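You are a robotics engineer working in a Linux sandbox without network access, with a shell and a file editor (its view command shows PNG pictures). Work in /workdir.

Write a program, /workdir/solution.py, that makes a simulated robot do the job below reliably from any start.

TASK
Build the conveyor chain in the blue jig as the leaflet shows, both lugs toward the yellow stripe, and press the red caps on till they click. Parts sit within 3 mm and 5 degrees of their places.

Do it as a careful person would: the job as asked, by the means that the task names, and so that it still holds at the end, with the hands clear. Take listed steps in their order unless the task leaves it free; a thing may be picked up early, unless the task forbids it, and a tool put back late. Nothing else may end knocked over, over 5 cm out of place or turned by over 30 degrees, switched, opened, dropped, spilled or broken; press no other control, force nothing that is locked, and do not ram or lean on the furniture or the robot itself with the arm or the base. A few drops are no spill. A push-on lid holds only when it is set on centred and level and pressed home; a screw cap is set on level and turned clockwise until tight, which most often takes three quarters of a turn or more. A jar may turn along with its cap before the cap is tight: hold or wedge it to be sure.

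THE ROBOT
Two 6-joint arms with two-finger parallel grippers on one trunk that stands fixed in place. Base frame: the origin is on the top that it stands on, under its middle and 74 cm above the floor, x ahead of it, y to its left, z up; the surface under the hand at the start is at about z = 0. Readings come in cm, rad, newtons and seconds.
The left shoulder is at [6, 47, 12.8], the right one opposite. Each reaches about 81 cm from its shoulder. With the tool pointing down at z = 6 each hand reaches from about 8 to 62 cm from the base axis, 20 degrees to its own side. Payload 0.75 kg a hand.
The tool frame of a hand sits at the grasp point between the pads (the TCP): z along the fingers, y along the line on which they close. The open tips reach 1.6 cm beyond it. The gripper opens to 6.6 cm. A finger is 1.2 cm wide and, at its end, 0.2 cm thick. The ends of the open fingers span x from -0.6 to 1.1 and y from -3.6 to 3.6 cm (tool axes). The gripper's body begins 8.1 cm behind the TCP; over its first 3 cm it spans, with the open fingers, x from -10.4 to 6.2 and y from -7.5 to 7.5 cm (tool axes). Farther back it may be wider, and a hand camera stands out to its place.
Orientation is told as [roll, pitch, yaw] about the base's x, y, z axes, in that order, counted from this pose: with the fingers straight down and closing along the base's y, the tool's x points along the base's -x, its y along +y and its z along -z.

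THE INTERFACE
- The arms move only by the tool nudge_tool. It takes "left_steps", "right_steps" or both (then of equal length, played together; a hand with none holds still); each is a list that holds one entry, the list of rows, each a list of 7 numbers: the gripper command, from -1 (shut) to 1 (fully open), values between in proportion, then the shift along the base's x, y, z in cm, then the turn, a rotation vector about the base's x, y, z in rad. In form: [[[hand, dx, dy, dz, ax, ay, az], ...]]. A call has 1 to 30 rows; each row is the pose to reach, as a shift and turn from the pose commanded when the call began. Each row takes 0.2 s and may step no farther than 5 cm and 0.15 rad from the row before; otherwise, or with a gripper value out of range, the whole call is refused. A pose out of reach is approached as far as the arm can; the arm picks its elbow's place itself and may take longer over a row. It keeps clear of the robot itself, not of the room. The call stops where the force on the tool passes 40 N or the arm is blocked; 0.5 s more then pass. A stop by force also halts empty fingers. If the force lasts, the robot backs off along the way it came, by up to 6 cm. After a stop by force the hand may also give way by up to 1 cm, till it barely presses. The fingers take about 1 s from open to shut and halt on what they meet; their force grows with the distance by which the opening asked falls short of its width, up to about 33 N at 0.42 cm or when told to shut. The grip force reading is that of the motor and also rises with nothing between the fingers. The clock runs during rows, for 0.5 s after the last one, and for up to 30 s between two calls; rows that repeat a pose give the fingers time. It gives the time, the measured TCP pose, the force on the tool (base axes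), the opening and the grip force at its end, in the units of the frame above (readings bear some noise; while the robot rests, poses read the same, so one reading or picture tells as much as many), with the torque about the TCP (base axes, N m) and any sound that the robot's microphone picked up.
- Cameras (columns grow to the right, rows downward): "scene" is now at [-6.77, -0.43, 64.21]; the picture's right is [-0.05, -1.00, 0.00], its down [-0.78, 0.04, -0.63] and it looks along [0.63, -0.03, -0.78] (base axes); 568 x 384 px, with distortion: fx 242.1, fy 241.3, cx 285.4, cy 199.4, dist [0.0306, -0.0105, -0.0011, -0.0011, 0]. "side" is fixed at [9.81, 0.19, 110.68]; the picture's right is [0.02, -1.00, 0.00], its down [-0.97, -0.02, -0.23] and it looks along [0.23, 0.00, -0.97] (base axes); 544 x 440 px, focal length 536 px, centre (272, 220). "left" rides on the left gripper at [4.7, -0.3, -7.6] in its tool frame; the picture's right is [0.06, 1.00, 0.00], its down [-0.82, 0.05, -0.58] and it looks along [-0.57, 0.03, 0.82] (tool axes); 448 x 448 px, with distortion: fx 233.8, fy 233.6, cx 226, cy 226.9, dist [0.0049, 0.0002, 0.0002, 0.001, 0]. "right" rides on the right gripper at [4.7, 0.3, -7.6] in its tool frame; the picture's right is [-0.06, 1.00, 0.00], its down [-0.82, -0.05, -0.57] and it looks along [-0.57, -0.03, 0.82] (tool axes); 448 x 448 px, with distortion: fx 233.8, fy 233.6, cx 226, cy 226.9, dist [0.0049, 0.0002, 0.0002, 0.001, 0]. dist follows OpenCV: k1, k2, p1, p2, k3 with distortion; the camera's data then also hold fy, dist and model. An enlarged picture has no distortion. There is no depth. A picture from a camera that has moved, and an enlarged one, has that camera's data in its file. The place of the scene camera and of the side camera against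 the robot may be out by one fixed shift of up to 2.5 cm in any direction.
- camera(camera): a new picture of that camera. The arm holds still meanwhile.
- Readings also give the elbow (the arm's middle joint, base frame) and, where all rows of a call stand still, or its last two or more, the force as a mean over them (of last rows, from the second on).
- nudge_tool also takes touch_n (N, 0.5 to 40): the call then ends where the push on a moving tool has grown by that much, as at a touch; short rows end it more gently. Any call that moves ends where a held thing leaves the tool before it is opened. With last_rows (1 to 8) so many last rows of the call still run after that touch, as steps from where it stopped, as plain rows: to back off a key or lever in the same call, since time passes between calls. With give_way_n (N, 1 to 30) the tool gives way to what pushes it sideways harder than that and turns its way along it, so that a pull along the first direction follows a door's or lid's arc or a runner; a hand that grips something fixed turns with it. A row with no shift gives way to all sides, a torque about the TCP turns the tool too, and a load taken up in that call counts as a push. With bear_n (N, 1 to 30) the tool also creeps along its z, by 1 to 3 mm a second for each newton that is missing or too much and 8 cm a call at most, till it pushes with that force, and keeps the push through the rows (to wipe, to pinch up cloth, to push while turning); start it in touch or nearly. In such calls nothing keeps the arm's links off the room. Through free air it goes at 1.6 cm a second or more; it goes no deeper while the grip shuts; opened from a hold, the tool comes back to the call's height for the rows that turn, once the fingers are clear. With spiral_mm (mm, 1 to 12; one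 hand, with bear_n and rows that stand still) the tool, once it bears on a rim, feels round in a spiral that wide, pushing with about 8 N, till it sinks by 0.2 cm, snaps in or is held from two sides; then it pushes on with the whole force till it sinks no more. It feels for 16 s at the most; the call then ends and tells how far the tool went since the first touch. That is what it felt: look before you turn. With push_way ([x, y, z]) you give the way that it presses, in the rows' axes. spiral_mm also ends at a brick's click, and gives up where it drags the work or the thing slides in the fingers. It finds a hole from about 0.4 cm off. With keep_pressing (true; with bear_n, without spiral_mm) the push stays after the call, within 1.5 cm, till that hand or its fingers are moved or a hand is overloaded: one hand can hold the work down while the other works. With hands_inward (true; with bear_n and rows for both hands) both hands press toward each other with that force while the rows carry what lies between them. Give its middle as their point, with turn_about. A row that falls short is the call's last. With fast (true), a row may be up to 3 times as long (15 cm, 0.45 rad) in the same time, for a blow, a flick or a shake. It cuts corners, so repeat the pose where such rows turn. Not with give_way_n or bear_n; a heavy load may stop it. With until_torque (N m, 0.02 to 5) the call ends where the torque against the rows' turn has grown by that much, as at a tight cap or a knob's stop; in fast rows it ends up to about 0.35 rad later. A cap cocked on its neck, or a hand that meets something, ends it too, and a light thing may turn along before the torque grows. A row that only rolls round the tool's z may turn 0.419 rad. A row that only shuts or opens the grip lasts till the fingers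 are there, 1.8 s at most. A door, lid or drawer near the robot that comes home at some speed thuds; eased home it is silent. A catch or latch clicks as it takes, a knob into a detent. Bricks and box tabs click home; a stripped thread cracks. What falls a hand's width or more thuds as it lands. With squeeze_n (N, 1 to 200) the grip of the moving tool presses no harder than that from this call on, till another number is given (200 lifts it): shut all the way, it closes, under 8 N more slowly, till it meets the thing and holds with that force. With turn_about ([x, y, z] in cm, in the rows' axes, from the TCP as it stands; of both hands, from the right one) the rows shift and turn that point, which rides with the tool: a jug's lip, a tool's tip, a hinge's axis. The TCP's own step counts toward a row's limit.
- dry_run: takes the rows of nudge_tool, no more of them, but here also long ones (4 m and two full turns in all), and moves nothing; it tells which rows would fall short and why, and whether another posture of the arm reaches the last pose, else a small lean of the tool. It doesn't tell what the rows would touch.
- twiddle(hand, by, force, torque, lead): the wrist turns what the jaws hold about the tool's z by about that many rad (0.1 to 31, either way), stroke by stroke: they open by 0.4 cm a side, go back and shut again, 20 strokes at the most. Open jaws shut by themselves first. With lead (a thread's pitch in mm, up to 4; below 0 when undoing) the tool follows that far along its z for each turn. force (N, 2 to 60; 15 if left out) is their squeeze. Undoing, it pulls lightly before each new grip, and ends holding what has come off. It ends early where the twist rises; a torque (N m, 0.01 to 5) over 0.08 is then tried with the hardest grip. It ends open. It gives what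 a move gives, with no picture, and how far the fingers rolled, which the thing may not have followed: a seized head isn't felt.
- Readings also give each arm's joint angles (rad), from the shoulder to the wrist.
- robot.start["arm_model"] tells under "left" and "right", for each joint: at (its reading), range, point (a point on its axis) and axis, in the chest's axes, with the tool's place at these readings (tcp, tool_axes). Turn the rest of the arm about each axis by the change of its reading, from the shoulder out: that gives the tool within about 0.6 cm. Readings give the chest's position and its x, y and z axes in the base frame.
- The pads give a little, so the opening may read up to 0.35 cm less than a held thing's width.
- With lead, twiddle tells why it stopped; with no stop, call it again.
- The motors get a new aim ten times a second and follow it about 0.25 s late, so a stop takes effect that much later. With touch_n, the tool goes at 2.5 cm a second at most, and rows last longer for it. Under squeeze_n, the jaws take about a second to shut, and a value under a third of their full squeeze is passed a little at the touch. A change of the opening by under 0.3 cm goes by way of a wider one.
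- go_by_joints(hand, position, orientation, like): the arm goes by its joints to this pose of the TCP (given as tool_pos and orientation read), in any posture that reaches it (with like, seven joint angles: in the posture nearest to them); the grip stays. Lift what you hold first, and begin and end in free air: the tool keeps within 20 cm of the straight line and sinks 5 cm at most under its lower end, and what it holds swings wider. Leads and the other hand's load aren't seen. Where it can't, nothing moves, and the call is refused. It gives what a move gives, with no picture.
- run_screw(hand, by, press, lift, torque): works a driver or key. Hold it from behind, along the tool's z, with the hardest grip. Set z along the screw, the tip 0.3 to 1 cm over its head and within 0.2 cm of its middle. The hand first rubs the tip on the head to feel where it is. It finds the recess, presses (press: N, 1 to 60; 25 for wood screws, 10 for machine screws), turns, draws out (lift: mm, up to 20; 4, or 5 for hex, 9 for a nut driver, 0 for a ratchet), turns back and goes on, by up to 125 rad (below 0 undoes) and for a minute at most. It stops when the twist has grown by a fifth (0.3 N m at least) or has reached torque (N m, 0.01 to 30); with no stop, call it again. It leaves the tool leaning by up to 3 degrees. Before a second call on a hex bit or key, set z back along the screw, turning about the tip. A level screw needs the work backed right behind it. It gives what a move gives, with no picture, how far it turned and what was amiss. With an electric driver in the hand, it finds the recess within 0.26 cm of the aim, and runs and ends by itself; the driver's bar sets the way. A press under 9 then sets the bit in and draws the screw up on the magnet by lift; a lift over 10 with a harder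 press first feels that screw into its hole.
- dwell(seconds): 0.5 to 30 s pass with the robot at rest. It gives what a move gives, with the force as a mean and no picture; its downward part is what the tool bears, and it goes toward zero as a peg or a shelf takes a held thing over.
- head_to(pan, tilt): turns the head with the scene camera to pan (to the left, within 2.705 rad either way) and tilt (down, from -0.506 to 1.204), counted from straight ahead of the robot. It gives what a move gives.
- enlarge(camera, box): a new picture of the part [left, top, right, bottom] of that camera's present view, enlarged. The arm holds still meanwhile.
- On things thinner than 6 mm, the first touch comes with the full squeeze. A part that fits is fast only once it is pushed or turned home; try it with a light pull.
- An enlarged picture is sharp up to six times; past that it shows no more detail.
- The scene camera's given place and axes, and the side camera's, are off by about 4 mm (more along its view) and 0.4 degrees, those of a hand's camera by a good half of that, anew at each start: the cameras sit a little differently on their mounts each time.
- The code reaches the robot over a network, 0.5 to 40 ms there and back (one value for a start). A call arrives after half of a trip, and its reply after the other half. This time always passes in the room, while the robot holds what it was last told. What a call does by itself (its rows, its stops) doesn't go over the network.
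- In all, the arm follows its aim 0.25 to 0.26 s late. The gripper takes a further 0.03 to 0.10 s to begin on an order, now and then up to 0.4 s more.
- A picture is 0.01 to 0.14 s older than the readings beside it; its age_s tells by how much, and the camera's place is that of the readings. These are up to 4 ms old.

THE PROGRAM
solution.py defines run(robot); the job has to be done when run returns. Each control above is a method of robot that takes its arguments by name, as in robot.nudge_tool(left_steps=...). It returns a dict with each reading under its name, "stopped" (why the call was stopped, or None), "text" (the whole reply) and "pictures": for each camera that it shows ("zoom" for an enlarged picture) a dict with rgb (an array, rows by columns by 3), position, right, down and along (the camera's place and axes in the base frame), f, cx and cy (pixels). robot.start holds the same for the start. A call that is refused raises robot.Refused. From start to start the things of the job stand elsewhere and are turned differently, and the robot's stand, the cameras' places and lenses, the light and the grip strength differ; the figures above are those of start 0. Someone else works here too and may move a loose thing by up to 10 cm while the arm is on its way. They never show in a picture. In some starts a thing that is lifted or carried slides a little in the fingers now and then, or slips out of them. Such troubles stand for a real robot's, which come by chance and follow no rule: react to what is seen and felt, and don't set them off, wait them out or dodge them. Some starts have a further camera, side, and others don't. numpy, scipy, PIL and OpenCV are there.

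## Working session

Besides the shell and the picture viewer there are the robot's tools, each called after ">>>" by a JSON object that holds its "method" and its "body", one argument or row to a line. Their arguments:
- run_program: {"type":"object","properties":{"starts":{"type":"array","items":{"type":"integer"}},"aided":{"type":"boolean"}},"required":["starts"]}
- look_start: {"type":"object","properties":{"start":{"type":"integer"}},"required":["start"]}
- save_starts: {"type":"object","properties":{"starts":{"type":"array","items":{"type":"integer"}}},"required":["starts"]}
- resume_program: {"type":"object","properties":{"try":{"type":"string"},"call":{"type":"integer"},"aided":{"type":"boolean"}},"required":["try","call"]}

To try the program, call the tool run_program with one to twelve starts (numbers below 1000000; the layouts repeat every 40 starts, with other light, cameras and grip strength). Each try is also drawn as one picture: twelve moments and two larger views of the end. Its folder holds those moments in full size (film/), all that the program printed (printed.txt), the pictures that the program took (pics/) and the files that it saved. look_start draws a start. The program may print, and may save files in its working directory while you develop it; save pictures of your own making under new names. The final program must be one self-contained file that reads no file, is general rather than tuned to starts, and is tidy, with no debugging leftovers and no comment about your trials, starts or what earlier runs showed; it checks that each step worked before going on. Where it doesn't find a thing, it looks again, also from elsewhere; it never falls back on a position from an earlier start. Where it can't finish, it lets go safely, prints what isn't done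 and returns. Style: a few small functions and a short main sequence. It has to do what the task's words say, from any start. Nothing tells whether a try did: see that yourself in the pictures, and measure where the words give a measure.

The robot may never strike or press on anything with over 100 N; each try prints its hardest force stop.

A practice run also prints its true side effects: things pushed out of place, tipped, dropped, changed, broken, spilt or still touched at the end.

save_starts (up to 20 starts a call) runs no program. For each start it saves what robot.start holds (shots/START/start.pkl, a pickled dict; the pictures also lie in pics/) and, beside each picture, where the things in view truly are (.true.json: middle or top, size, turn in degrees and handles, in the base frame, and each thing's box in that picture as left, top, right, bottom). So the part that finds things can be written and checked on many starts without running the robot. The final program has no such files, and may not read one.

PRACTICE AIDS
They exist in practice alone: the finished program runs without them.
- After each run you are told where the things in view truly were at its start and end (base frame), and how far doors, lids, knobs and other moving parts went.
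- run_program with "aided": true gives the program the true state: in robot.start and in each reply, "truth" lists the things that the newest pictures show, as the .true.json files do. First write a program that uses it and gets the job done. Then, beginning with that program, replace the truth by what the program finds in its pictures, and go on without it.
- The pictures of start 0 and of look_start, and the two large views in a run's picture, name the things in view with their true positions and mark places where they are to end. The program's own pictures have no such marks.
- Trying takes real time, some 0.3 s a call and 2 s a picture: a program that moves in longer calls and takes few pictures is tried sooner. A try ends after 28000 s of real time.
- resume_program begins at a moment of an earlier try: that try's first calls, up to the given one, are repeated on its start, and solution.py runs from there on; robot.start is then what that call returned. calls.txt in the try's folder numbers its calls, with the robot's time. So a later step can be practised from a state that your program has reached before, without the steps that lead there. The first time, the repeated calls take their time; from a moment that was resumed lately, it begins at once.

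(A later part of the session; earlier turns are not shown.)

```bash
cd /workdir && wc -l src/*.py && cat src/10_geometry.py src/20_shapes.py
```

```text
   71 src/10_geometry.py
  184 src/20_shapes.py
  158 src/30_vision.py
  109 src/40_survey.py
  200 src/50_arm.py
  118 src/60_bench.py
   99 src/65_plan.py
  259 src/70_task.py
 1198 total
"""Builds the conveyor chain in the blue jig.

The scene camera finds the jig and the parts. Each part is then picked and set down under the
hand's own camera, by fitting the known shapes to the edges in its pictures. Lengths are in cm
and angles in rad. A pose is a 4 x 4 matrix; the table top is at z = 0.
"""
from dataclasses import dataclass
from itertools import product

import cv2
import numpy as np
from scipy.spatial.transform import Rotation


class Trouble(Exception):
    """A step did not work."""


# ---------------------------------------------------------------- geometry

def pose(position=(0, 0, 0), rotation=np.eye(3)):
    matrix = np.eye(4)
    matrix[:3, :3], matrix[:3, 3] = rotation, position
    return matrix


def shift(x=0.0, y=0.0, z=0.0):
    return pose((x, y, z))


def turn(axis, angle):
    i, j = {"x": (1, 2), "y": (2, 0), "z": (0, 1)}[axis]
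    matrix = np.eye(4)
    matrix[i, i] = matrix[j, j] = np.cos(angle)
    matrix[j, i], matrix[i, j] = np.sin(angle), -np.sin(angle)
    return matrix


def inverse(frame):
    return pose(-frame[:3, :3].T @ frame[:3, 3], frame[:3, :3].T)


def apply(frame, points):
    return np.asarray(points) @ frame[:3, :3].T + frame[:3, 3]


def twist(vector):
    """The pose of six numbers: a shift and a rotation vector."""
    return pose(vector[:3], Rotation.from_rotvec(vector[3:]).as_matrix())


def untwist(frame):
    return np.r_[frame[:3, 3], Rotation.from_matrix(frame[:3, :3]).as_rotvec()]


def difference(goal, start):
    """The shift and the turn from start to goal, in the outer axes."""
    return np.r_[goal[:3, 3] - start[:3, 3], untwist(goal @ inverse(start))[3:]]


def heading(frame):
    return np.arctan2(frame[1, 0], frame[0, 0])


def lean(frame):
    return np.arccos(np.clip(frame[2, 2], -1, 1))


def spread(*deviations):
    """A covariance from three deviations in cm and three in degrees."""
    return np.diag(np.r_[deviations[:3], np.radians(deviations[3:])] ** 2 + 1e-10)
# ---------------------------------------------------------------- shapes

PITCH = 6.3
HALF = PITCH / 2
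PLATE = 0.4
JIG_TOP = 1.5
SPACING = 0.2


def line(start, end):
    """Points along an edge, each with the edge's direction."""
    start, way = np.array(start, float), np.subtract(end, start)
    length = np.linalg.norm(way)
    count = max(2, round(length / SPACING))
    share = (np.arange(count)[:, None] + 0.5) / count
    return np.c_[start + share * way, np.tile(way / length, (count, 1))]


def circle(x, radius, z):
    count = 4 * max(5, round(np.pi * radius / SPACING / 2))
    angle = 2 * np.pi * (np.arange(count) + 0.5) / count
    cos, sin = np.cos(angle), np.sin(angle)
    return np.c_[x + radius * cos, radius * sin, z + 0 * cos, -sin, cos, 0 * cos]


def oval(radius, z):
    ends = circle(0, radius, z)
    ends[:, 0] += HALF * np.sign(ends[:, 0])
    return np.vstack([ends] + [line((-HALF, y, z), (HALF, y, z)) for y in (-radius, radius)])


def rectangle(x0, x1, y0, y1, z):
    return np.vstack([line((x0, y, z), (x1, y, z)) for y in (y0, y1)]
                     + [line((x, y0, z), (x, y1, z)) for x in (x0, x1)])


class Shape:
    """The edges that a thing shows and the solids by which it hides others.

    A post is an upright cylinder (x, y, radius, bottom, top). A solid is an upright rounded box
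    (x, y, half length, half width, rounding, bottom, top, radius of the holes at its ends).
    """

    def __init__(self, edges, posts=(), solids=()):
        self.edges, self.posts, self.solids = np.vstack(edges), list(posts), list(solids)

    def plus(self, other, place):
        """This shape together with another one that stands at a place, hardly turned."""
        edges = np.c_[apply(place, other.edges[:, :3]), other.edges[:, 3:] @ place[:3, :3].T]
        z = place[2, 3]
        posts = [(*apply(place, (x, y, 0))[:2], radius, bottom + z, top + z) for x, y, radius, bottom, top in other.posts]
        solids = [(*apply(place, (x, y, 0))[:2], *size, bottom + z, top + z, hole) for x, y, *size, bottom, top, hole in other.solids]
        return Shape([self.edges, edges], self.posts + posts, self.solids + solids)

    def outline(self, eye):
        """The edges and the sides of the posts, as seen from the eye."""
        edges = [self.edges]
        for (x, y, radius, bottom, top), side in product(self.posts, (-1, 1)):
            angle = np.arctan2(eye[1] - y, eye[0] - x)
            angle += side * np.arccos(radius / max(radius, np.hypot(eye[0] - x, eye[1] - y)))
            foot = x + radius * np.cos(angle), y + radius * np.sin(angle)
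            edges.append(line((*foot, bottom), (*foot, top)))
        return np.vstack(edges)

    def hides(self, points, eye, margin):
        """Which points the solids, grown by the margin, hide from an eye above them."""
        hidden = np.zeros(len(points), bool)
        slope = (eye[:2] - points[:, :2]) / (eye[2] - points[:, 2:])
        posts = [(x, y, 0, 0, radius, bottom, top, 0) for x, y, radius, bottom, top in self.posts]
        for x, y, length, width, rounding, bottom, top, hole in self.solids + posts:
            start = points[:, :2] - (x, y)
            low, high = np.maximum(bottom - points[:, 2], 0), top + margin - points[:, 2]
            nearest = np.clip(-(start * slope).sum(1) / ((slope ** 2).sum(1) + 1e-9), low, high)
            rise = np.vstack([nearest, low + np.outer((0, 0.1, 0.3, 0.6, 1), high - low)])
            out = np.abs(start + slope * rise[..., None]) - (length, width)
            depth = np.linalg.norm(np.maximum(out, 0), axis=2) + np.minimum(out.max(2), 0)
            inside = depth < rounding + margin
            if hole:
                flare = np.maximum(points[:, 2] + rise - top + 0.1, 0)
                inside &= np.linalg.norm(out, axis=2) > hole + flare - margin
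            hidden |= inside.any(0) & (high > low)
        return hidden


def link_shape(rings, posts=(), hole=0.0):
    """A chain plate with the given rings (radius, z) and posts at both of its ends."""
    ends = (-HALF, HALF)
    return Shape([oval(1.385, PLATE - 0.015), oval(1.4, 0.05)] + [circle(x, *ring) for x in ends for ring in rings],
                 [(x, 0, *post) for x in ends for post in posts], [(0, 0, HALF, 0, 1.385, 0.1, PLATE - 0.015, hole)])


def lug_plate_shape():
    plate = link_shape([(0.53, PLATE), (0.43, 0.3), (0.43, 0.1)], hole=0.43)
    edges = [plate.edges[(abs(plate.edges[:, 0]) > 1.5) | (plate.edges[:, 1] < 0)],
             rectangle(-1.5, 1.5, 2.02, 2.4, 2.7), line((-1.5, 2.4, 0), (1.5, 2.4, 0))]
    for x in (-1.5, 1.5):
        edges += [line((x, 2.02, PLATE), (x, 2.02, 2.7)), line((x, 2.4, 0), (x, 2.4, 2.7)),
                  line((x, 1.4, PLATE), (x, 2.02, PLATE))]
    return Shape(edges, solids=plate.solids + [(0, 2.21, 1.5, 0.19, 0, 0, 2.7, 0), (0, 1.7, 1.5, 0.4, 0, 0, PLATE, 0)])


def jig_shape():
    low, high = JIG_TOP, JIG_TOP + PLATE
    edges = [rectangle(-20.45, 20.45, -3.63, 3.63, z) for z in (0.25, low - 0.02)]
    edges += [rectangle(-18.04, 18.04, 2.75, 3.55, low), rectangle(-1.63, 1.63, -2.15, 2.15, high)]
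    solids = [(0, 0, 20.45, 3.63, 0, 0, low - 0.02, 0), (0, 0, 1.63, 2.15, 0, 0, high, 0)]
    posts = []
    for end in (-1, 1):
        x = end * 2.5 * PITCH
        edges += [rectangle(end * 10.97, end * 17.95, -2.15, 2.15, high), circle(x, 0.28, 4.2), circle(x, 0.4, 4.0),
                  circle(end * 19.3, 0.75, low + 0.12)]
        posts.append((x, 0, 0.4, high, 4.0))
        solids += [(end * 14.46, 0, 3.49, 2.15, 0, 0, high, 0), (end * 19.3, 0, 0, 0, 0.62, 0, low + 0.6, 0)]
        for side, (near, far) in product((-1, 1), ((1.7, 4.55), (8.05, 10.9))):
            edges.append(rectangle(end * near, end * far, side * 1.52, side * 2.15, high))
            solids.append((end * (near + far) / 2, side * 1.835, (far - near) / 2, 0.315, 0, 0, high, 0))
    return Shape(edges, posts, solids)


def finger_shape(opening):
    """The outline of the two fingertips in the hand's frame."""
    edges = []
    for side in (-1, 1):
        y = side * opening / 2
        edges += [line((-0.52, y, 0), (0.52, y, 0)), line((-0.52, y, 0), (-0.92, y, 3.6)),
                  line((0.52, y + side * 0.15, 0), (1.22, y + side * 0.84, 2.6))]
    return Shape(edges)


JIG = jig_shape()
PIN_SHAPE = link_shape([(0.28, 4.5), (0.4, 4.3)], [(0.4, PLATE, 4.3)])
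BUSH_SHAPE = link_shape([(0.78, 2.3), (0.68, 2.6), (0.43, 2.65)], [(0.78, PLATE, 2.3), (0.68, 2.3, 2.6)])
INNER_SHAPE = link_shape([(0.83, PLATE), (0.73, 0.3), (0.73, 0.1)], hole=0.73)
LUG_SHAPE = lug_plate_shape()
ROLLER_SHAPE = Shape([circle(0, *ring) for ring in ((1.7, 0.1), (1.7, 1.78), (1.6, 1.88), (0.94, 1.88), (0.84, 1.78), (0.84, 0.1))],
                     solids=[(0, 0, 0, 0, 1.7, 0.1, 1.78, 0.84)])
CAP_SHAPE = Shape([circle(0, 0.8, 0.03), circle(0, 0.8, 1.22), circle(0, 0.5, 1.42)], [(0, 0, 0.8, 0, 1.22)])
LEAFLET = Shape([line((-20.9, 0, 0), (20.9, 0, 0))] + [line((x, 0, 0), (x, 12, 20.8)) for x in (-20.9, 20.9)])


@dataclass
class Handle:
    middle: tuple       # the point of the part between the fingers
    width: float
    bottom: float       # the height to which the fingertips reach down
    angles: tuple       # the hand's turns about it, in degrees, from which its camera sees the part


@dataclass(eq=False)
class Kind:
    name: str
    shape: Shape
    radius: float
    turns: int          # in how many turns about the upright it looks the same
    handle: Handle
    seats: tuple        # its places along the jig, in pitches
    level: float        # the height of its underside there
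    depth: float        # how far it slides down there, from the top of what guides it
    face: float         # the height of its flat top face
    tint: tuple         # that face against the table: log ratios of red, of blue and of brightness
    stock: float = 0.0  # the height at which it is supplied


SIDEWAYS = (-100, -90, -70, -50, 50, 70, 90, 100)
PIN_LINK = Kind("pin link", PIN_SHAPE, 4.55, 2, Handle((-HALF, 0, 2.2), 0.8, 0.8, SIDEWAYS),
                (-1, 1), JIG_TOP, 0.4, PLATE, (0.17, 0.04, 0.2))
BUSH_LINK = Kind("bush link", BUSH_SHAPE, 4.55, 2, Handle((-HALF, 0, 1.4), 1.6, 0.6, SIDEWAYS),
                 (2, -2, 0), JIG_TOP + 0.4, 4.1, PLATE, (0.15, 0.13, -0.7))
ROLLER = Kind("roller", ROLLER_SHAPE, 1.7, 24, Handle((0, 0, 0.9), 3.4, 0.2, (0,)),
              (-2.5, -1.5, -0.5, 0.5, 1.5, 2.5), JIG_TOP + 0.8, 2.3, 1.8, (0.15, 0.04, 0.8))
INNER_PLATE = Kind("inner plate", INNER_SHAPE, 4.55, 2, Handle((0, 0, 0.2), 2.8, -0.7, (0,)),
                   (2, 0, -2), JIG_TOP + 2.7, 0.4, PLATE, (0.14, 0.12, -0.45), 1.4)
LUG_PLATE = Kind("lug plate", LUG_SHAPE, 4.55, 1, Handle((0, 2.2, 1.5), 0.4, 0.65, (0, 180)),
                 (-1, 1), JIG_TOP + 3.1, 1.4, PLATE, (0.32, -0.6, 0.1))
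CAP = Kind("cap", CAP_SHAPE, 0.8, 24, Handle((0, 0, 0.7), 1.6, 0.2, (0,)),
           (-1.5, -0.5, 0.5, 1.5), JIG_TOP + 3.8, 0.7, 1.22, (1.2, 0.1, -0.5))
KINDS = PIN_LINK, BUSH_LINK, ROLLER, INNER_PLATE, LUG_PLATE, CAP
ROUND = ROLLER, CAP


@dataclass(eq=False)
class Part:
    kind: Kind
    pose: np.ndarray
```

```bash
cd /workdir && cat src/30_vision.py src/40_survey.py
```

```text
# ---------------------------------------------------------------- fitting shapes to pictures

SURE = 0.5  # the share of its edges that a picture must show of a thing


class View:
    """A picture without distortion and the pose of the camera that took it."""

    def __init__(self, rgb, focal, centre, camera):
        self.rgb, self.focal, self.centre, self.camera = rgb, focal, np.asarray(centre), camera
        self.tone = np.log(cv2.GaussianBlur(rgb.astype(np.float32), (0, 0), 0.8) + 50)
        self.clear = np.pad(np.ones(np.subtract(rgb.shape[:2], 8), np.uint8), 4)
        self.fields = {}

    def pixels(self, points):
        seen = apply(inverse(self.camera), points)
        return self.focal * seen[..., :2] / np.maximum(seen[..., 2:], 0.01) + self.centre

    def shows(self, points):
        return sample(self.clear, self.pixels(points)[None])[0] > 0

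    def field(self, step):
        """The edges' directions in the picture shrunk by step."""
        if step not in self.fields:
            small = cv2.resize(self.tone, None, fx=1 / step, fy=1 / step, interpolation=cv2.INTER_AREA)
            self.fields[step] = directions(small, 0.004 * step)
        return self.fields[step]

    def crossings(self, pixels, normals, reach):
        """The offsets and the strengths (0 to 1) of the edges along each normal."""
        steps = np.arange(-reach - 2.0, reach + 3)
        track = pixels[:, None] + steps[:, None] * normals[:, None]
        along = (normals[:, ::-1] * (1, -1))[:, None]
        profile = sum(sample(self.tone, track + k * along, cv2.BORDER_REPLICATE) for k in (-2, 0, 2)) / 3
        slope = np.linalg.norm(profile[:, 2:] - profile[:, :-2], axis=2)
        before, here, after = slope[:, :-2], slope[:, 1:-1], slope[:, 2:]
        peak = (here > before) & (here >= after)
        fine = 0.5 * (before - after) / np.minimum(before - 2 * here + after, -1e-9)
        return steps[2:-2] + np.where(peak, fine, 0), peak * here ** 3 / (here ** 3 + 0.05 ** 3)


def sample(image, pixels, border=cv2.BORDER_CONSTANT):
    return cv2.remap(image, pixels.astype(np.float32), None, cv2.INTER_LINEAR, borderMode=border)


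def directions(tone, faint):
    """The direction of the edge at each pixel as a doubled angle; it fades where the edge is faint."""
    smooth = cv2.GaussianBlur(tone, (0, 0), 0.6)
    dx, dy = cv2.Sobel(smooth, -1, 1, 0) / 4, cv2.Sobel(smooth, -1, 0, 1) / 4
    xx, yy, xy = (dx * dx).sum(2), (dy * dy).sum(2), (dx * dy).sum(2)
    return np.dstack([xx - yy, 2 * xy]) / (xx + yy + faint)[..., None]


def doubled(normals):
    return np.c_[normals[:, 0] ** 2 - normals[:, 1] ** 2, 2 * normals.prod(1)].astype(np.float32)


def lens_of(picture):
    matrix = [[picture["f"], 0, picture["cx"] - 0.5], [0, picture.get("fy", picture["f"]), picture["cy"] - 0.5], [0, 0, 1]]
    return np.array(matrix), np.array(picture.get("dist", np.zeros(5)), float)


def camera_of(picture):
    axes = np.c_[picture["right"], picture["down"], picture["along"]]
    return pose(picture["position"], Rotation.from_matrix(axes).as_matrix())


@dataclass
class Fit:
    pose: np.ndarray
    support: float
    offset: np.ndarray
    covariance: np.ndarray


class Fitter:
    """Seeks a shape near a guess; the covariance tells how the guess may be off about the pivot."""

    def __init__(self, view, shape, guess, covariance, pivot=None, hidden=None):
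        self.view, self.shape, self.hidden = view, shape, hidden
        self.pivot = guess if pivot is None else pivot
        self.from_pivot = inverse(self.pivot) @ guess
        self.covariance, self.prior = covariance, np.linalg.inv(covariance)

    def pose(self, offset):
        return self.pivot @ twist(offset) @ self.from_pivot

    def visible(self, offset):
        place = self.pose(offset)
        eye = (inverse(place) @ self.view.camera)[:3, 3]
        edges = self.shape.outline(eye)
        edges = edges[self.view.shows(apply(place, edges[:, :3]))]
        edges = edges[~self.shape.hides(edges[:, :3], eye, -0.03)]
        if self.hidden and len(edges):
            edges = edges[~self.hidden(apply(place, edges[:, :3]))]
        return edges

    def project(self, edges, offset):
        """The edges' pixels and normals, and how the pixels change with the offset."""
        place = self.pose(offset)
        pixels = self.view.pixels(apply(place, edges[:, :3]))
        way = self.view.pixels(apply(place, edges[:, :3] + 0.01 * edges[:, 3:])) - pixels
        normals = way[:, ::-1] * (1, -1) / (np.linalg.norm(way, axis=1, keepdims=True) + 1e-9)
        moved = [self.view.pixels(apply(self.pose(offset + step), edges[:, :3])) for step in 1e-4 * np.eye(6)]
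        return pixels, normals, (np.array(moved) - pixels) / 1e-4

    def penalty(self, offsets):
        return 0.003 * ((offsets @ self.prior) * offsets).sum(-1)

    def search(self, edges):
        """A few distinct offsets that suit the picture, from a swarm that goes from coarse to fine."""
        random = np.random.default_rng(0)
        edges = edges[random.permutation(len(edges))[:300]]
        pixels, normals, change = self.project(edges, np.zeros(6))
        across = (change * normals).sum(2)
        metric = across @ across.T / len(edges)
        reach = np.sqrt(np.trace(metric @ self.covariance))
        best, scatter = np.zeros((1, 6)), 1.7 * self.covariance
        for step in [step for step in (12, 8, 5, 3) if step < reach / 2] + [2, 1.3]:
            swarm = best[random.integers(len(best), size=2500)]
            swarm = np.vstack([best, swarm + random.standard_normal(swarm.shape) @ np.linalg.cholesky(scatter).T])
            places = (pixels + 0.5 + np.tensordot(swarm, change, 1)) / step - 0.5
            score = np.tensordot(sample(self.view.field(step), places), doubled(normals), 2) / len(edges)
            ranked, best = swarm[np.argsort(self.penalty(swarm) - score)[:600]], []
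            while len(ranked) and len(best) < 12:
                best.append(ranked[0])
                apart = ranked - ranked[0]
                ranked = ranked[((apart @ metric) * apart).sum(1) > step ** 2]
            best, scatter = np.array(best), np.linalg.inv(self.prior + metric / (0.6 * step) ** 2)
        return best[:3]

    def refine(self, offset):
        """Draws the shape's edges onto the picture's nearest ones."""
        edges = self.visible(offset)
        if len(edges) < 20:
            return Fit(self.pose(offset), 0.0, offset, self.covariance)
        for blur in (2.5, 1.6, 1.1):
            pixels, normals, change = self.project(edges, offset)
            across, start = (change * normals).sum(2).T, offset
            places, strengths = self.view.crossings(pixels, normals, int(3 * blur) + 1)
            for _ in range(8):
                misses = places - (across @ (offset - start))[:, None]
                pulls = strengths * np.exp(-misses ** 2 / (2 * blur ** 2))
                total = pulls.sum(1)
                miss = (pulls * misses).sum(1) / (total + 1e-9)
                weight = total / (total + 0.3) * min(1, 150 / len(edges)) / blur ** 2
                information = (across.T * weight) @ across + self.prior
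                offset = offset + np.linalg.solve(information, across.T @ (weight * miss) - self.prior @ offset)
        return Fit(self.pose(offset), pulls.max(1).mean(), offset, np.linalg.inv(information))

    def solve(self):
        edges = self.visible(np.zeros(6))
        fits = [self.refine(offset) for offset in (self.search(edges) if len(edges) >= 20 else [np.zeros(6)])]
        return max(fits, key=lambda found: found.support - self.penalty(found.offset))


def fit(view, shape, guess, covariance, pivot=None, hidden=None):
    return Fitter(view, shape, guess, covariance, pivot, hidden).solve()
# ---------------------------------------------------------------- finding things on the table

CELL = 0.25
GRID = np.dstack(np.meshgrid(np.arange(-10, 78, CELL), np.arange(-66, 62, CELL), indexing="ij"))


def panorama(robot, pan=0.0):
    """A sharp view of the table, pieced together from enlarged pictures of the scene camera."""
    robot.head_to(pan=pan, tilt=1.1)
    whole = robot.camera(camera="scene")["pictures"]["scene"]
    focal, size = 960, (1640, 1060)
    sharp = np.array([[focal, 0, size[0] / 2], [0, focal, size[1] / 2], [0, 0, 1]])
    rough = sample(whole["rgb"], cv2.initUndistortRectifyMap(*lens_of(whole), None, sharp, size, cv2.CV_32FC2)[0])
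    rgb = rough.copy()
    for y, x in product((-0.34, 0, 0.34), (-0.55, 0, 0.55)):
        rays = np.array([[x - 0.29, y - 0.19, 1], [x + 0.29, y + 0.19, 1]])
        corners = cv2.projectPoints(rays, np.zeros(3), np.zeros(3), *lens_of(whole))[0]
        box = np.clip(corners, 0, whole["rgb"].shape[1::-1]).astype(int).ravel().tolist()
        tile = robot.enlarge(camera="scene", box=box)["pictures"]["zoom"]
        onto = (sharp @ np.linalg.inv(lens_of(tile)[0]))[:2]
        under = cv2.warpAffine(rough, onto, tile["rgb"].shape[1::-1], flags=cv2.WARP_INVERSE_MAP)
        matched = np.clip(tile["rgb"] * (under.mean((0, 1)) / tile["rgb"].mean((0, 1))), 0, 255)
        cv2.warpAffine(matched.astype(np.uint8), onto, size, rgb, borderMode=cv2.BORDER_TRANSPARENT)
    return View(rgb, focal, sharp[:2, 2], camera_of(whole))


def from_above(view, z):
    """The view laid out over the table's grid, true for things at the height z."""
    return sample(cv2.GaussianBlur(view.rgb, (0, 0), 1), view.pixels(np.insert(GRID, 2, z, axis=2)))


def find_jig(view):
    """The jig's pose, with y toward the yellow stripe."""
    red, green, blue = from_above(view, JIG_TOP).astype(float).transpose(2, 0, 1)
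    mask = (blue > 1.25 * red + 5) & (blue > 1.12 * green)
    _, labels, stats, _ = cv2.connectedComponentsWithStats(mask.astype(np.uint8))
    for label in 1 + np.argsort(-stats[1:, cv2.CC_STAT_AREA])[:2]:
        cells = GRID[labels == label]
        along = np.linalg.svd(cells - cells.mean(0), full_matrices=False)[2][0]
        guess = shift(*cells.mean(0)) @ turn("z", np.arctan2(along[1], along[0]))
        yellow = (GRID[np.minimum(red, green) > 1.3 * blue] - guess[:2, 3]) @ guess[:2, :2]
        if yellow[(abs(yellow) < (18, 4.2)).all(1), 1].sum() < 0:
            guess = guess @ turn("z", np.pi)
        rough = fit(view, JIG, guess, spread(1, 1.2, 1.8, 0.2, 0.2, 2))
        found = fit(view, JIG, rough.pose, spread(0.2, 0.2, 0.3, 0.05, 0.05, 0.3))
        if found.support > 0.55:
            return found.pose
    return None


def find_leaflet(view, jig):
    """The pose of the foot of the leaflet, which leans behind the jig."""
    behind = shift(jig[0, 3] + 18, jig[1, 3]) @ turn("z", -np.pi / 2)
    return fit(view, LEAFLET, behind, spread(3, 1, 0.1, 0.5, 0, 3)).pose


def likely_parts(view, kind):
    """Scored guesses where the view has the outline and the tint of a kind's top face."""
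    rgb = from_above(view, kind.stock + kind.face)
    field = directions(np.log(rgb.astype(np.float32) + 50), 0.006)
    red, green, blue = np.log((rgb + 8.0) / (cv2.medianBlur(rgb, 61) + 8.0)).transpose(2, 0, 1)
    slack = np.add((0.04, 0.12, 0.12), 0.3 * np.abs(kind.tint))
    tinted = np.exp(-0.5 * (((np.dstack([red - green, blue - green, green]) - kind.tint) / slack) ** 2).sum(2))
    outline = kind.shape.edges[abs(kind.shape.edges[:, 2] - kind.face) < 0.03]
    angles = [0.0] if kind in ROUND else np.arange(0, np.pi, np.pi / 24)
    scores = []
    for angle in angles:
        cells = np.round(apply(turn("z", angle), outline[:, :3])[:, :2] / CELL).astype(np.int32) + 20
        kernel, face = np.zeros((41, 41, 2), np.float32), np.zeros((41, 41), np.float32)
        np.add.at(kernel, tuple(cells.T), doubled(apply(turn("z", angle), outline[:, 3:])[:, :2] * (1, -1)))
        cv2.fillConvexPoly(face, cv2.convexHull(cells[:, ::-1].copy()), 1)
        edged = sum(cv2.filter2D(field[..., k], -1, kernel[..., k]) for k in (0, 1)) / len(outline)
        scores.append(edged * ((0.1 if kind is CAP else 0.4) + cv2.filter2D(tinted, -1, face / face.sum())))
    best, turned = np.max(scores, axis=0), np.argmax(scores, axis=0)
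    peaks = np.argwhere((best > 0.1) & (best == cv2.dilate(best, np.ones((11, 11)))))
    return [(best[i, j], Part(kind, shift(*GRID[i, j], kind.stock) @ turn("z", angles[turned[i, j]]))) for i, j in peaks]


def spine(part):
    """Points along the middle line of a part, on the table."""
    return apply(part.pose, np.outer(np.linspace(-1, 1, 7) * (part.kind not in ROUND), (HALF, 0, 0)))[:, :2]


def apart(one, other):
    return np.linalg.norm(spine(one)[:, None] - spine(other), axis=2).min()


def find_parts(view, wanted, known, hidden):
    """The parts of the wanted kinds in a view, leaving out the known ones and what is hidden."""
    wanted, found = list(wanted), []
    guesses = sorted((guess for kind in KINDS for guess in likely_parts(view, kind)), key=lambda guess: -guess[0])
    guesses = [(score, part) for score, part in guesses[:300] if not hidden(apply(part.pose, [(0, 0, part.kind.face)]))[0]
               and all(apart(part, other) > 1.5 for other in known)]
    while guesses and wanted:
        top, first = guesses[0]
        rivals = []
        for score, part in guesses:
            if score > 0.5 * top and np.linalg.norm((part.pose - first.pose)[:2, 3]) < 2.5:
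                leeway = spread(0.3, 0.3, 0, 0, 0, 0 if part.kind in ROUND else 4)
                for flip in (0, np.pi) if part.kind is LUG_PLATE else (0,):
                    rivals.append((score, part.kind, fit(view, part.kind.shape, part.pose @ turn("z", flip), leeway, hidden=hidden)))
        score, kind, best = max(rivals, key=lambda rival: rival[2].support + 0.2 * rival[0])
        del guesses[0]
        if best.support > 0.52:
            guesses = [guess for guess in guesses if apart(guess[1], Part(kind, best.pose)) > 2]
            if kind in wanted:
                wanted.remove(kind)
                found.append(Part(kind, best.pose))
    return found
```

```bash
cd /workdir && cat src/50_arm.py src/60_bench.py
```

```text
# ---------------------------------------------------------------- the arms

# The hand's frame lies between the fingertips: z points to the wrist, x to the camera's side.
HAND_IN_TOOL = pose((0.25, 0, 1.6), np.diag([1.0, -1, -1]))
TOOL_IN_HAND = inverse(HAND_IN_TOOL)
WRIST_IN_HAND = TOOL_IN_HAND @ shift(z=-19.98)
UPPER_ARM, FOREARM, KINK = np.hypot(30, 5.955), 30.0, np.arctan2(5.955, 30)
LOWEST = np.array([-3.0, -1.75, KINK + 0.2, -3.0, 0.1, -3.0])
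HIGHEST = np.array([3.0, 1.2, 3.05, 3.0, 2.15, 3.0])
STICTION = np.array([0.005, 0.014, 0.005, 0.001, 0.0005, 0.003])
SAG = np.array([0, 0.014, 0.008, 0, 0, 0])
STIFFNESS = np.array([4000, 20000, 20000, 1200, 5000, 800])  # N cm / rad
WIDEST = 6.6
FINGER = np.array([(-0.6, -0.04, -0.05), (0.6, -0.04, -0.05), (0.65, 0.3, -0.05), (2.5, 2.1, 7), (1.5, 3, 8.5), (-1.5, -0.04, 8)])


def forward(shoulder, joints):
    """The hand's pose at the joint angles."""
    waist, lift, elbow, roll, bend, spin = joints
    return (pose(shoulder) @ turn("z", waist) @ turn("y", lift + KINK) @ shift(z=UPPER_ARM) @ turn("y", elbow - KINK)
            @ shift(z=FOREARM) @ turn("z", roll) @ turn("y", bend) @ turn("z", spin) @ inverse(WRIST_IN_HAND))


def backward(shoulder, hand):
    """The joint angles for a pose of the hand; the elbow is straight where it is too far."""
    x, y, z = (hand @ WRIST_IN_HAND)[:3, 3] - shoulder
    cosine = np.clip((x * x + y * y + z * z - UPPER_ARM ** 2 - FOREARM ** 2) / (2 * UPPER_ARM * FOREARM), -1, 1)
    waist, elbow = np.arctan2(y, x), np.arccos(cosine)
    lift = np.arctan2(np.hypot(x, y), z) - np.arctan2(FOREARM * np.sin(elbow), UPPER_ARM + FOREARM * cosine)
    wrist = turn("y", -lift - elbow) @ turn("z", -waist) @ hand @ WRIST_IN_HAND
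    return np.array([waist, lift - KINK, elbow + KINK, np.arctan2(wrist[1, 2], wrist[0, 2]), lean(wrist),
                     np.arctan2(wrist[2, 1], -wrist[2, 0])])


def opening_for(kind):
    return max(kind.handle.width + 1.2, 3.0)


class Arm:
    """An arm that learns, from its camera, by how much its joints and its base are off their readings."""

    def __init__(self, robot, side):
        self.robot, self.side, self.sign = robot, side, 1 if side == "left" else -1
        self.shoulder = np.array([6, 47 * self.sign, 12.8])
        self.errors = np.zeros(9)
        self.doubt = np.diag(np.r_[np.radians([0.5, 0.4, 0.4, 2.5, 2.5, 2.5]), 1, 1, 0.3] ** 2)
        self.read(robot.start)
        self.aim, self.opening = self.joints - SAG, WIDEST
        self.load, self.snapped = None, False
        self.mount = TOOL_IN_HAND @ inverse(self.tool) @ camera_of(robot.start["pictures"][side])
        self.home = shift(25, 40 * self.sign, 23) @ turn("z", np.pi)

    def read(self, reply):
        axes = Rotation.from_euler("xyz", reply[self.side + "_orientation"]).as_matrix() @ np.diag([-1, 1, -1])
        self.tool = pose(reply[self.side + "_tool_pos"], axes)
        self.joints = backward(self.shoulder, self.tool @ HAND_IN_TOOL)
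        self.width = reply[self.side + "_grip_width"]

    def hand_at(self, joints, errors=None):
        errors = self.errors if errors is None else errors
        return forward(self.shoulder + errors[6:], joints + errors[:6])

    def joints_for(self, hand):
        return backward(self.shoulder + self.errors[6:], hand) - self.errors[:6]

    @property
    def hand(self):
        return self.hand_at(self.joints)

    def links(self, joints):
        """The outermost points of the upper arm and the forearm."""
        upper = pose(self.shoulder + self.errors[6:]) @ turn("z", joints[0]) @ turn("y", joints[1])
        fore = upper @ turn("y", KINK) @ shift(z=UPPER_ARM) @ turn("y", joints[2] - KINK)
        return np.vstack([apply(upper, [(1.3, -4.7, 31.7), (1.3, 4.7, 31.7), (-1, -2, 31.7), (-1, 2, 31.7)]),
                          apply(fore, list(product([0], (-3.5, 3.5), (12, 18, 24, 30))))])

    def jacobian(self):
        return np.array([difference(self.hand_at(self.joints + step), self.hand) for step in 1e-4 * np.eye(6)]).T / 1e-4

    def steps(self, start, aims):
        """The tool's shifts and turns from one aim of the motors to others."""
        first, *tools = (forward(self.shoulder, joints) @ TOOL_IN_HAND for joints in [start, *aims])
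        return np.array([difference(tool, first) for tool in tools])

    def play(self, postures):
        """Drives the arm through the postures, and checks that it was not stopped and has kept its load."""
        aims = [self.aim]
        for aim in np.clip(np.array(postures) - SAG, LOWEST, HIGHEST):
            sizes = np.linalg.norm(self.steps(aims[-1], [aim]).reshape(2, 3), axis=1) / (4.5, 0.14)
            aims += list(np.linspace(aims[-1], aim, int(sizes.max()) + 2)[1:])
        for batch in np.array_split(aims[1:], len(aims) // 31 + 1):
            rows = np.insert(self.steps(self.aim, batch), 0, 2 * self.opening / WIDEST - 1, axis=1)
            reply = self.robot.nudge_tool(**{self.side + "_steps": [rows.tolist()]})
            self.snapped |= "snap" in str(reply.get("heard"))
            short = reply["stopped"] or "out of reach" in reply["text"]
            self.read(self.robot.dwell(seconds=1) if short else reply)
            self.aim = self.joints - SAG if short else batch[-1]
            if self.load and self.width < 0.35 * self.load.kind.handle.width:
                name, self.load = self.load.kind.name, None
                raise Trouble(f"the {name} slipped out of the fingers")
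            if short:
                raise Trouble(f"the {self.side} arm fell short ({reply['stopped'] or 'out of reach'})")

    def way(self, start, goal, pace):
        """Postures along which the wrist goes straight and the fingertips rise or sink evenly."""
        first, last = self.joints_for(start), self.joints_for(goal)
        ends = [np.r_[(hand @ WRIST_IN_HAND)[:2, 3], hand[2, 3]] for hand in (start, goal)]
        hands = []
        for share in np.linspace(0, 1, 17):
            hand = self.hand_at(first + share * (last - first))
            hands.append(shift(*ends[0] + share * (ends[1] - ends[0]) - np.r_[(hand @ WRIST_IN_HAND)[:2, 3], hand[2, 3]]) @ hand)
        steps = np.array([difference(*pair) for pair in zip(hands[1:], hands)]).reshape(-1, 2, 3)
        rows = np.r_[0, np.cumsum((np.linalg.norm(steps, axis=2) / (pace, 0.12)).max(1))]
        marks = np.linspace(0, rows[-1], int(rows[-1]) + 2)[1:]
        return np.array([np.interp(marks, rows, angles) for angles in zip(*map(self.joints_for, hands))]).T

    def move(self, goal, pace=3.5):
        """Moves the hand, aiming ahead of each joint by what it will hang back."""
        postures = self.way(self.hand, goal, pace)
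        leads = STICTION * np.clip(np.diff([self.joints, *postures], axis=0) * len(postures) / 0.003, -1, 1)
        self.play([self.joints + leads[0], *postures + leads, postures[-1] + leads[-1]])

    def settle(self, goal, within):
        """Comes down onto a pose in free air, each joint from a known side, and corrects the aim till it is met."""
        target = self.joints_for(goal)
        rise = self.joints_for(shift(z=0.4) @ goal) - target
        side, last = np.copysign(1, rise), 0
        start, end = target + rise + side * (STICTION + 0.005), target - side * STICTION
        for gain in 0.9, 0.8, 0.6, 0.5, 0.5, 0.5:
            self.play([start, *np.linspace(start, end, 3), end])
            miss = difference(self.hand, goal)
            if min(miss[2], last) > within + 0.45:
                raise Trouble(f"something is in the way of the {self.side} hand")
            self.aim, last = self.aim + gain * (self.joints - target), miss[2]
            if np.hypot(*miss[:2]) < within and abs(miss[2]) < within + 0.08 and np.linalg.norm(miss[3:]) < within / 5:
                return

    def lower(self, goal, point=(0, 0, 0)):
        """Sinks by short steps, which press only lightly, and tells how far above its goal a point came to rest."""
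        height = apply(self.hand - goal, point)[2]
        while True:
            wanted = max(height - 0.9, -0.35)
            self.move(shift(z=wanted) @ goal, 0.4)
            height = apply(self.hand - goal, point)[2]
            if height > wanted + 0.35 or wanted < -0.1:
                return height

    def press(self, forces):
        """Pushes straight down with each force in turn, till something snaps."""
        rest, give = self.joints, -self.jacobian()[2] / STIFFNESS
        for force in forces:
            if not self.snapped:
                self.play([rest + give * (force - 3), rest + give * force, rest + give * force])

    def grip(self, opening):
        """Eases off where the hand stands, and opens or shuts the fingers."""
        self.opening = opening
        self.play([self.joints] * 2)

    def release(self):
        self.grip(0)
        kind, self.load = self.load.kind, None
        self.grip(opening_for(kind))
        self.move(shift(z=2.5) @ self.hand, 0.8)

    def look(self, point, radius):
        """An enlarged picture of what lies within the radius of a point, with the fingers masked."""
        camera = self.hand @ self.mount
        whole = self.robot.start["pictures"][self.side]
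        seen, size = apply(inverse(camera), point), np.array(whole["rgb"].shape[1::-1])
        half = np.clip(whole["f"] * radius / seen[2], size.min() / 8, size.min() / 2)
        middle = np.clip(whole["f"] * seen[:2] / seen[2] + (whole["cx"], whole["cy"]), half, size - half)
        box = np.r_[middle - half, middle + half].astype(int).tolist()
        picture = self.robot.enlarge(camera=self.side, box=box)["pictures"]["zoom"]
        view = View(picture["rgb"], picture["f"], lens_of(picture)[0][:2, 2], camera)
        for side in -1, 1:
            pixels = view.pixels(apply(self.hand, (FINGER + (0, self.width / 2, 0)) * (1, side, 1)))
            cv2.fillConvexPoly(view.clear, cv2.convexHull(np.round(pixels).astype(np.int32)), 0)
        return view

    def learn(self, view, shape, guess, leeway, hidden=None):
        """Fits a thing whose pose is known to within the leeway, and corrects the arm and the view by it."""
        hand, near = self.hand, pose(np.r_[self.hand[:2, 3], guess[2, 3]])
        effect = np.array([untwist(inverse(near) @ hand @ inverse(self.hand_at(self.joints, self.errors + step)) @ near)
                           for step in 1e-4 * np.eye(9)]).T / 1e-4
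        expected = effect @ self.doubt @ effect.T + leeway + spread(0.25, 0.25, 0.25, 0.6, 0.6, 0.6)
        found = fit(view, shape, guess, expected, near, hidden)
        if found.support > SURE and found.offset @ np.linalg.solve(expected, found.offset) < 25:
            gain = self.doubt @ effect.T @ np.linalg.inv(expected)
            self.errors = self.errors + gain @ found.offset
            self.doubt = self.doubt - gain @ (expected - found.covariance) @ gain.T
            correction = self.hand @ inverse(hand)
            view.camera, found.pose = correction @ view.camera, correction @ found.pose
        return found

    def check_mount(self, views):
        """Corrects the camera's place on the hand by where the views show the fingers."""
        fits = [fit(View(view.rgb, view.focal, view.centre, view.camera), finger_shape(self.width), view.camera @ inverse(self.mount),
                    spread(0.25, 0.25, 0.45, 0.3, 0.3, 0.3), view.camera) for view in views]
        self.mount = self.mount @ inverse(twist(np.median([found.offset for found in fits], axis=0)))
# ---------------------------------------------------------------- what is known of the bench

def behind(view, shape, place, margin=0.05):
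    """A test for the points that a thing hides in a view."""
    back = inverse(place)
    return lambda points: shape.hides(apply(back, points), (back @ view.camera)[:3, 3], margin)


def either(*tests):
    return lambda points: np.any([test(points) for test in tests], axis=0)


def blocks(shape, place):
    """A shape's solids as obstacles: (pose, half sizes, rounding of the upright edges)."""
    posts = [(x, y, 0, 0, radius, bottom, top + 0.2, 0) for x, y, radius, bottom, top in shape.posts]
    return [(place @ shift(x, y, (bottom + top) / 2), (length, width, (top - bottom) / 2), rounding)
            for x, y, length, width, rounding, bottom, top, _ in shape.solids + posts]


class Obstacles:
    """Things to keep clear of, and poses of the hand that led to trouble."""

    def __init__(self, boxes, shunned=()):
        self.shunned = shunned
        places, sizes, roundings = zip(*boxes)
        self.backs = np.array([inverse(place) for place in places])
        self.sizes, self.roundings = np.array(sizes)[:, None], np.array(roundings)[:, None]

    def distance(self, points):
        out = np.abs(points @ self.backs[:, :3, :3].transpose(0, 2, 1) + self.backs[:, None, :3, 3]) - self.sizes
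        aside = np.hypot(*np.maximum(out[..., :2], 0).transpose(2, 0, 1)) + np.minimum(out[..., :2].max(2), 0) - self.roundings
        both = np.array([aside, out[..., 2]])
        return (np.hypot(*np.maximum(both, 0)) + np.minimum(both.max(0), 0)).min(0)


class Bench:
    """The jig, the parts built into it (in its frame) and the loose parts, as the scene camera places them."""

    def __init__(self, robot):
        self.robot, self.arms = robot, [Arm(robot, "left"), Arm(robot, "right")]
        self.jig = self.leaflet = self.eye = None
        self.built, self.loose, self.rack, self.ghosts, self.shunned = [], [], [], [], []
        self.pegs = {seat: np.array([seat * PITCH, 0]) for seat in ROLLER.seats}

    def chain(self):
        shape = JIG
        for kind, seat in self.built:
            shape = shape.plus(kind.shape, self.seat(kind, seat))
        return shape

    def seat(self, kind, seat):
        """A part's place in the jig's frame, by the pins and posts as they were last seen."""
        if kind in ROUND:
            return shift(*self.pegs[seat], kind.level)
        first, last = self.pegs[seat - 0.5], self.pegs[seat + 0.5]
        return shift(*(first + last) / 2, kind.level) @ turn("z", np.arctan2(*(last - first)[::-1]))

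    def build_in(self, kind, seat, found):
        """Notes that a part is in, and where the pins stand by its pose."""
        self.built.append((kind, seat))
        for end in (-0.5, 0.5):
            if kind is PIN_LINK:
                self.pegs[seat + end] = apply(found, (end * PITCH, 0, 0))[:2]
            elif kind is BUSH_LINK and abs(seat + end) < 2:
                self.pegs[seat + end] = np.array([(seat + end) * PITCH, apply(found, (end * PITCH, 0, 0))[1]])
                self.pegs[seat + 3 * end][0] = (seat + 3 * end) * PITCH

    def open_seats(self, kind):
        return [seat for seat in kind.seats if (kind, seat) not in self.built]

    def missing(self):
        have = [part.kind for part in self.loose]
        return [kind for kind in KINDS for _ in range(len(self.open_seats(kind)) - have.count(kind))]

    def covered(self, view):
        """A test for the points that lie behind the jig or the leaflet in a view."""
        sheet = apply(self.leaflet, [(-21, 0, 0), (21, 0, 0), (21, 19, 33), (-21, 19, 33)]) - view.camera[:3, 3]
        normals = np.cross(sheet, np.roll(sheet, 1, axis=0))
        return either(behind(view, self.chain(), self.jig), lambda points: ((points - view.camera[:3, 3]) @ normals.T > 0).all(1))

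    def fixtures(self):
        """The leaflet, the walls behind it and to its right, and the robot's pole and bases."""
        boxes = [(self.leaflet @ turn("x", -np.pi / 6) @ shift(0, 8, 19), (21, 8, 19), 0),
                 (self.leaflet @ shift(y=30), (100, 10, 100), 0), (shift(y=self.jig[1, 3] - 75), (100, 10, 100), 0),
                 (shift(), (0, 0, 3), 5.5), (shift(-1), (0, 0, 70), 4)]
        return boxes + [(shift(*arm.shoulder[:2] + arm.errors[6:8]), (0, 0, top), radius)
                        for arm in self.arms for top, radius in ((2, 10.5), (8, 7), (20, 5))]

    def obstacles(self, without=None):
        boxes = self.fixtures() + self.rack + blocks(self.chain(), self.jig)
        for part in self.loose:
            if part is not without:
                boxes += blocks(part.kind.shape, part.pose)
        return Obstacles(boxes, self.shunned)

    def scene_views(self):
        """Views of the table from the head, with their heights counted from the jig's foot."""
        for pan in 0.0, 0.25, -0.25:
            view = panorama(self.robot, pan)
            if self.jig is None:
                jig = find_jig(view)
                if jig is None:
                    continue
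                self.eye = view.camera[:3, 3] - (0, 0, jig[2, 3])
                self.jig = shift(*jig[:2, 3]) @ turn("z", heading(jig))
            view.camera[2, 3] = self.eye[2]
            if self.leaflet is None:
                self.leaflet = find_leaflet(view, self.jig)
            yield view

    def search(self, views):
        """Goes through the views till every part is accounted for."""
        for view in views:
            fixtures = Obstacles(self.fixtures())
            hidden = either(self.covered(view), lambda points: fixtures.distance(points) < 0.3)
            self.loose += find_parts(view, self.missing(), self.loose + self.ghosts, hidden)
            if not self.missing():
                break
```

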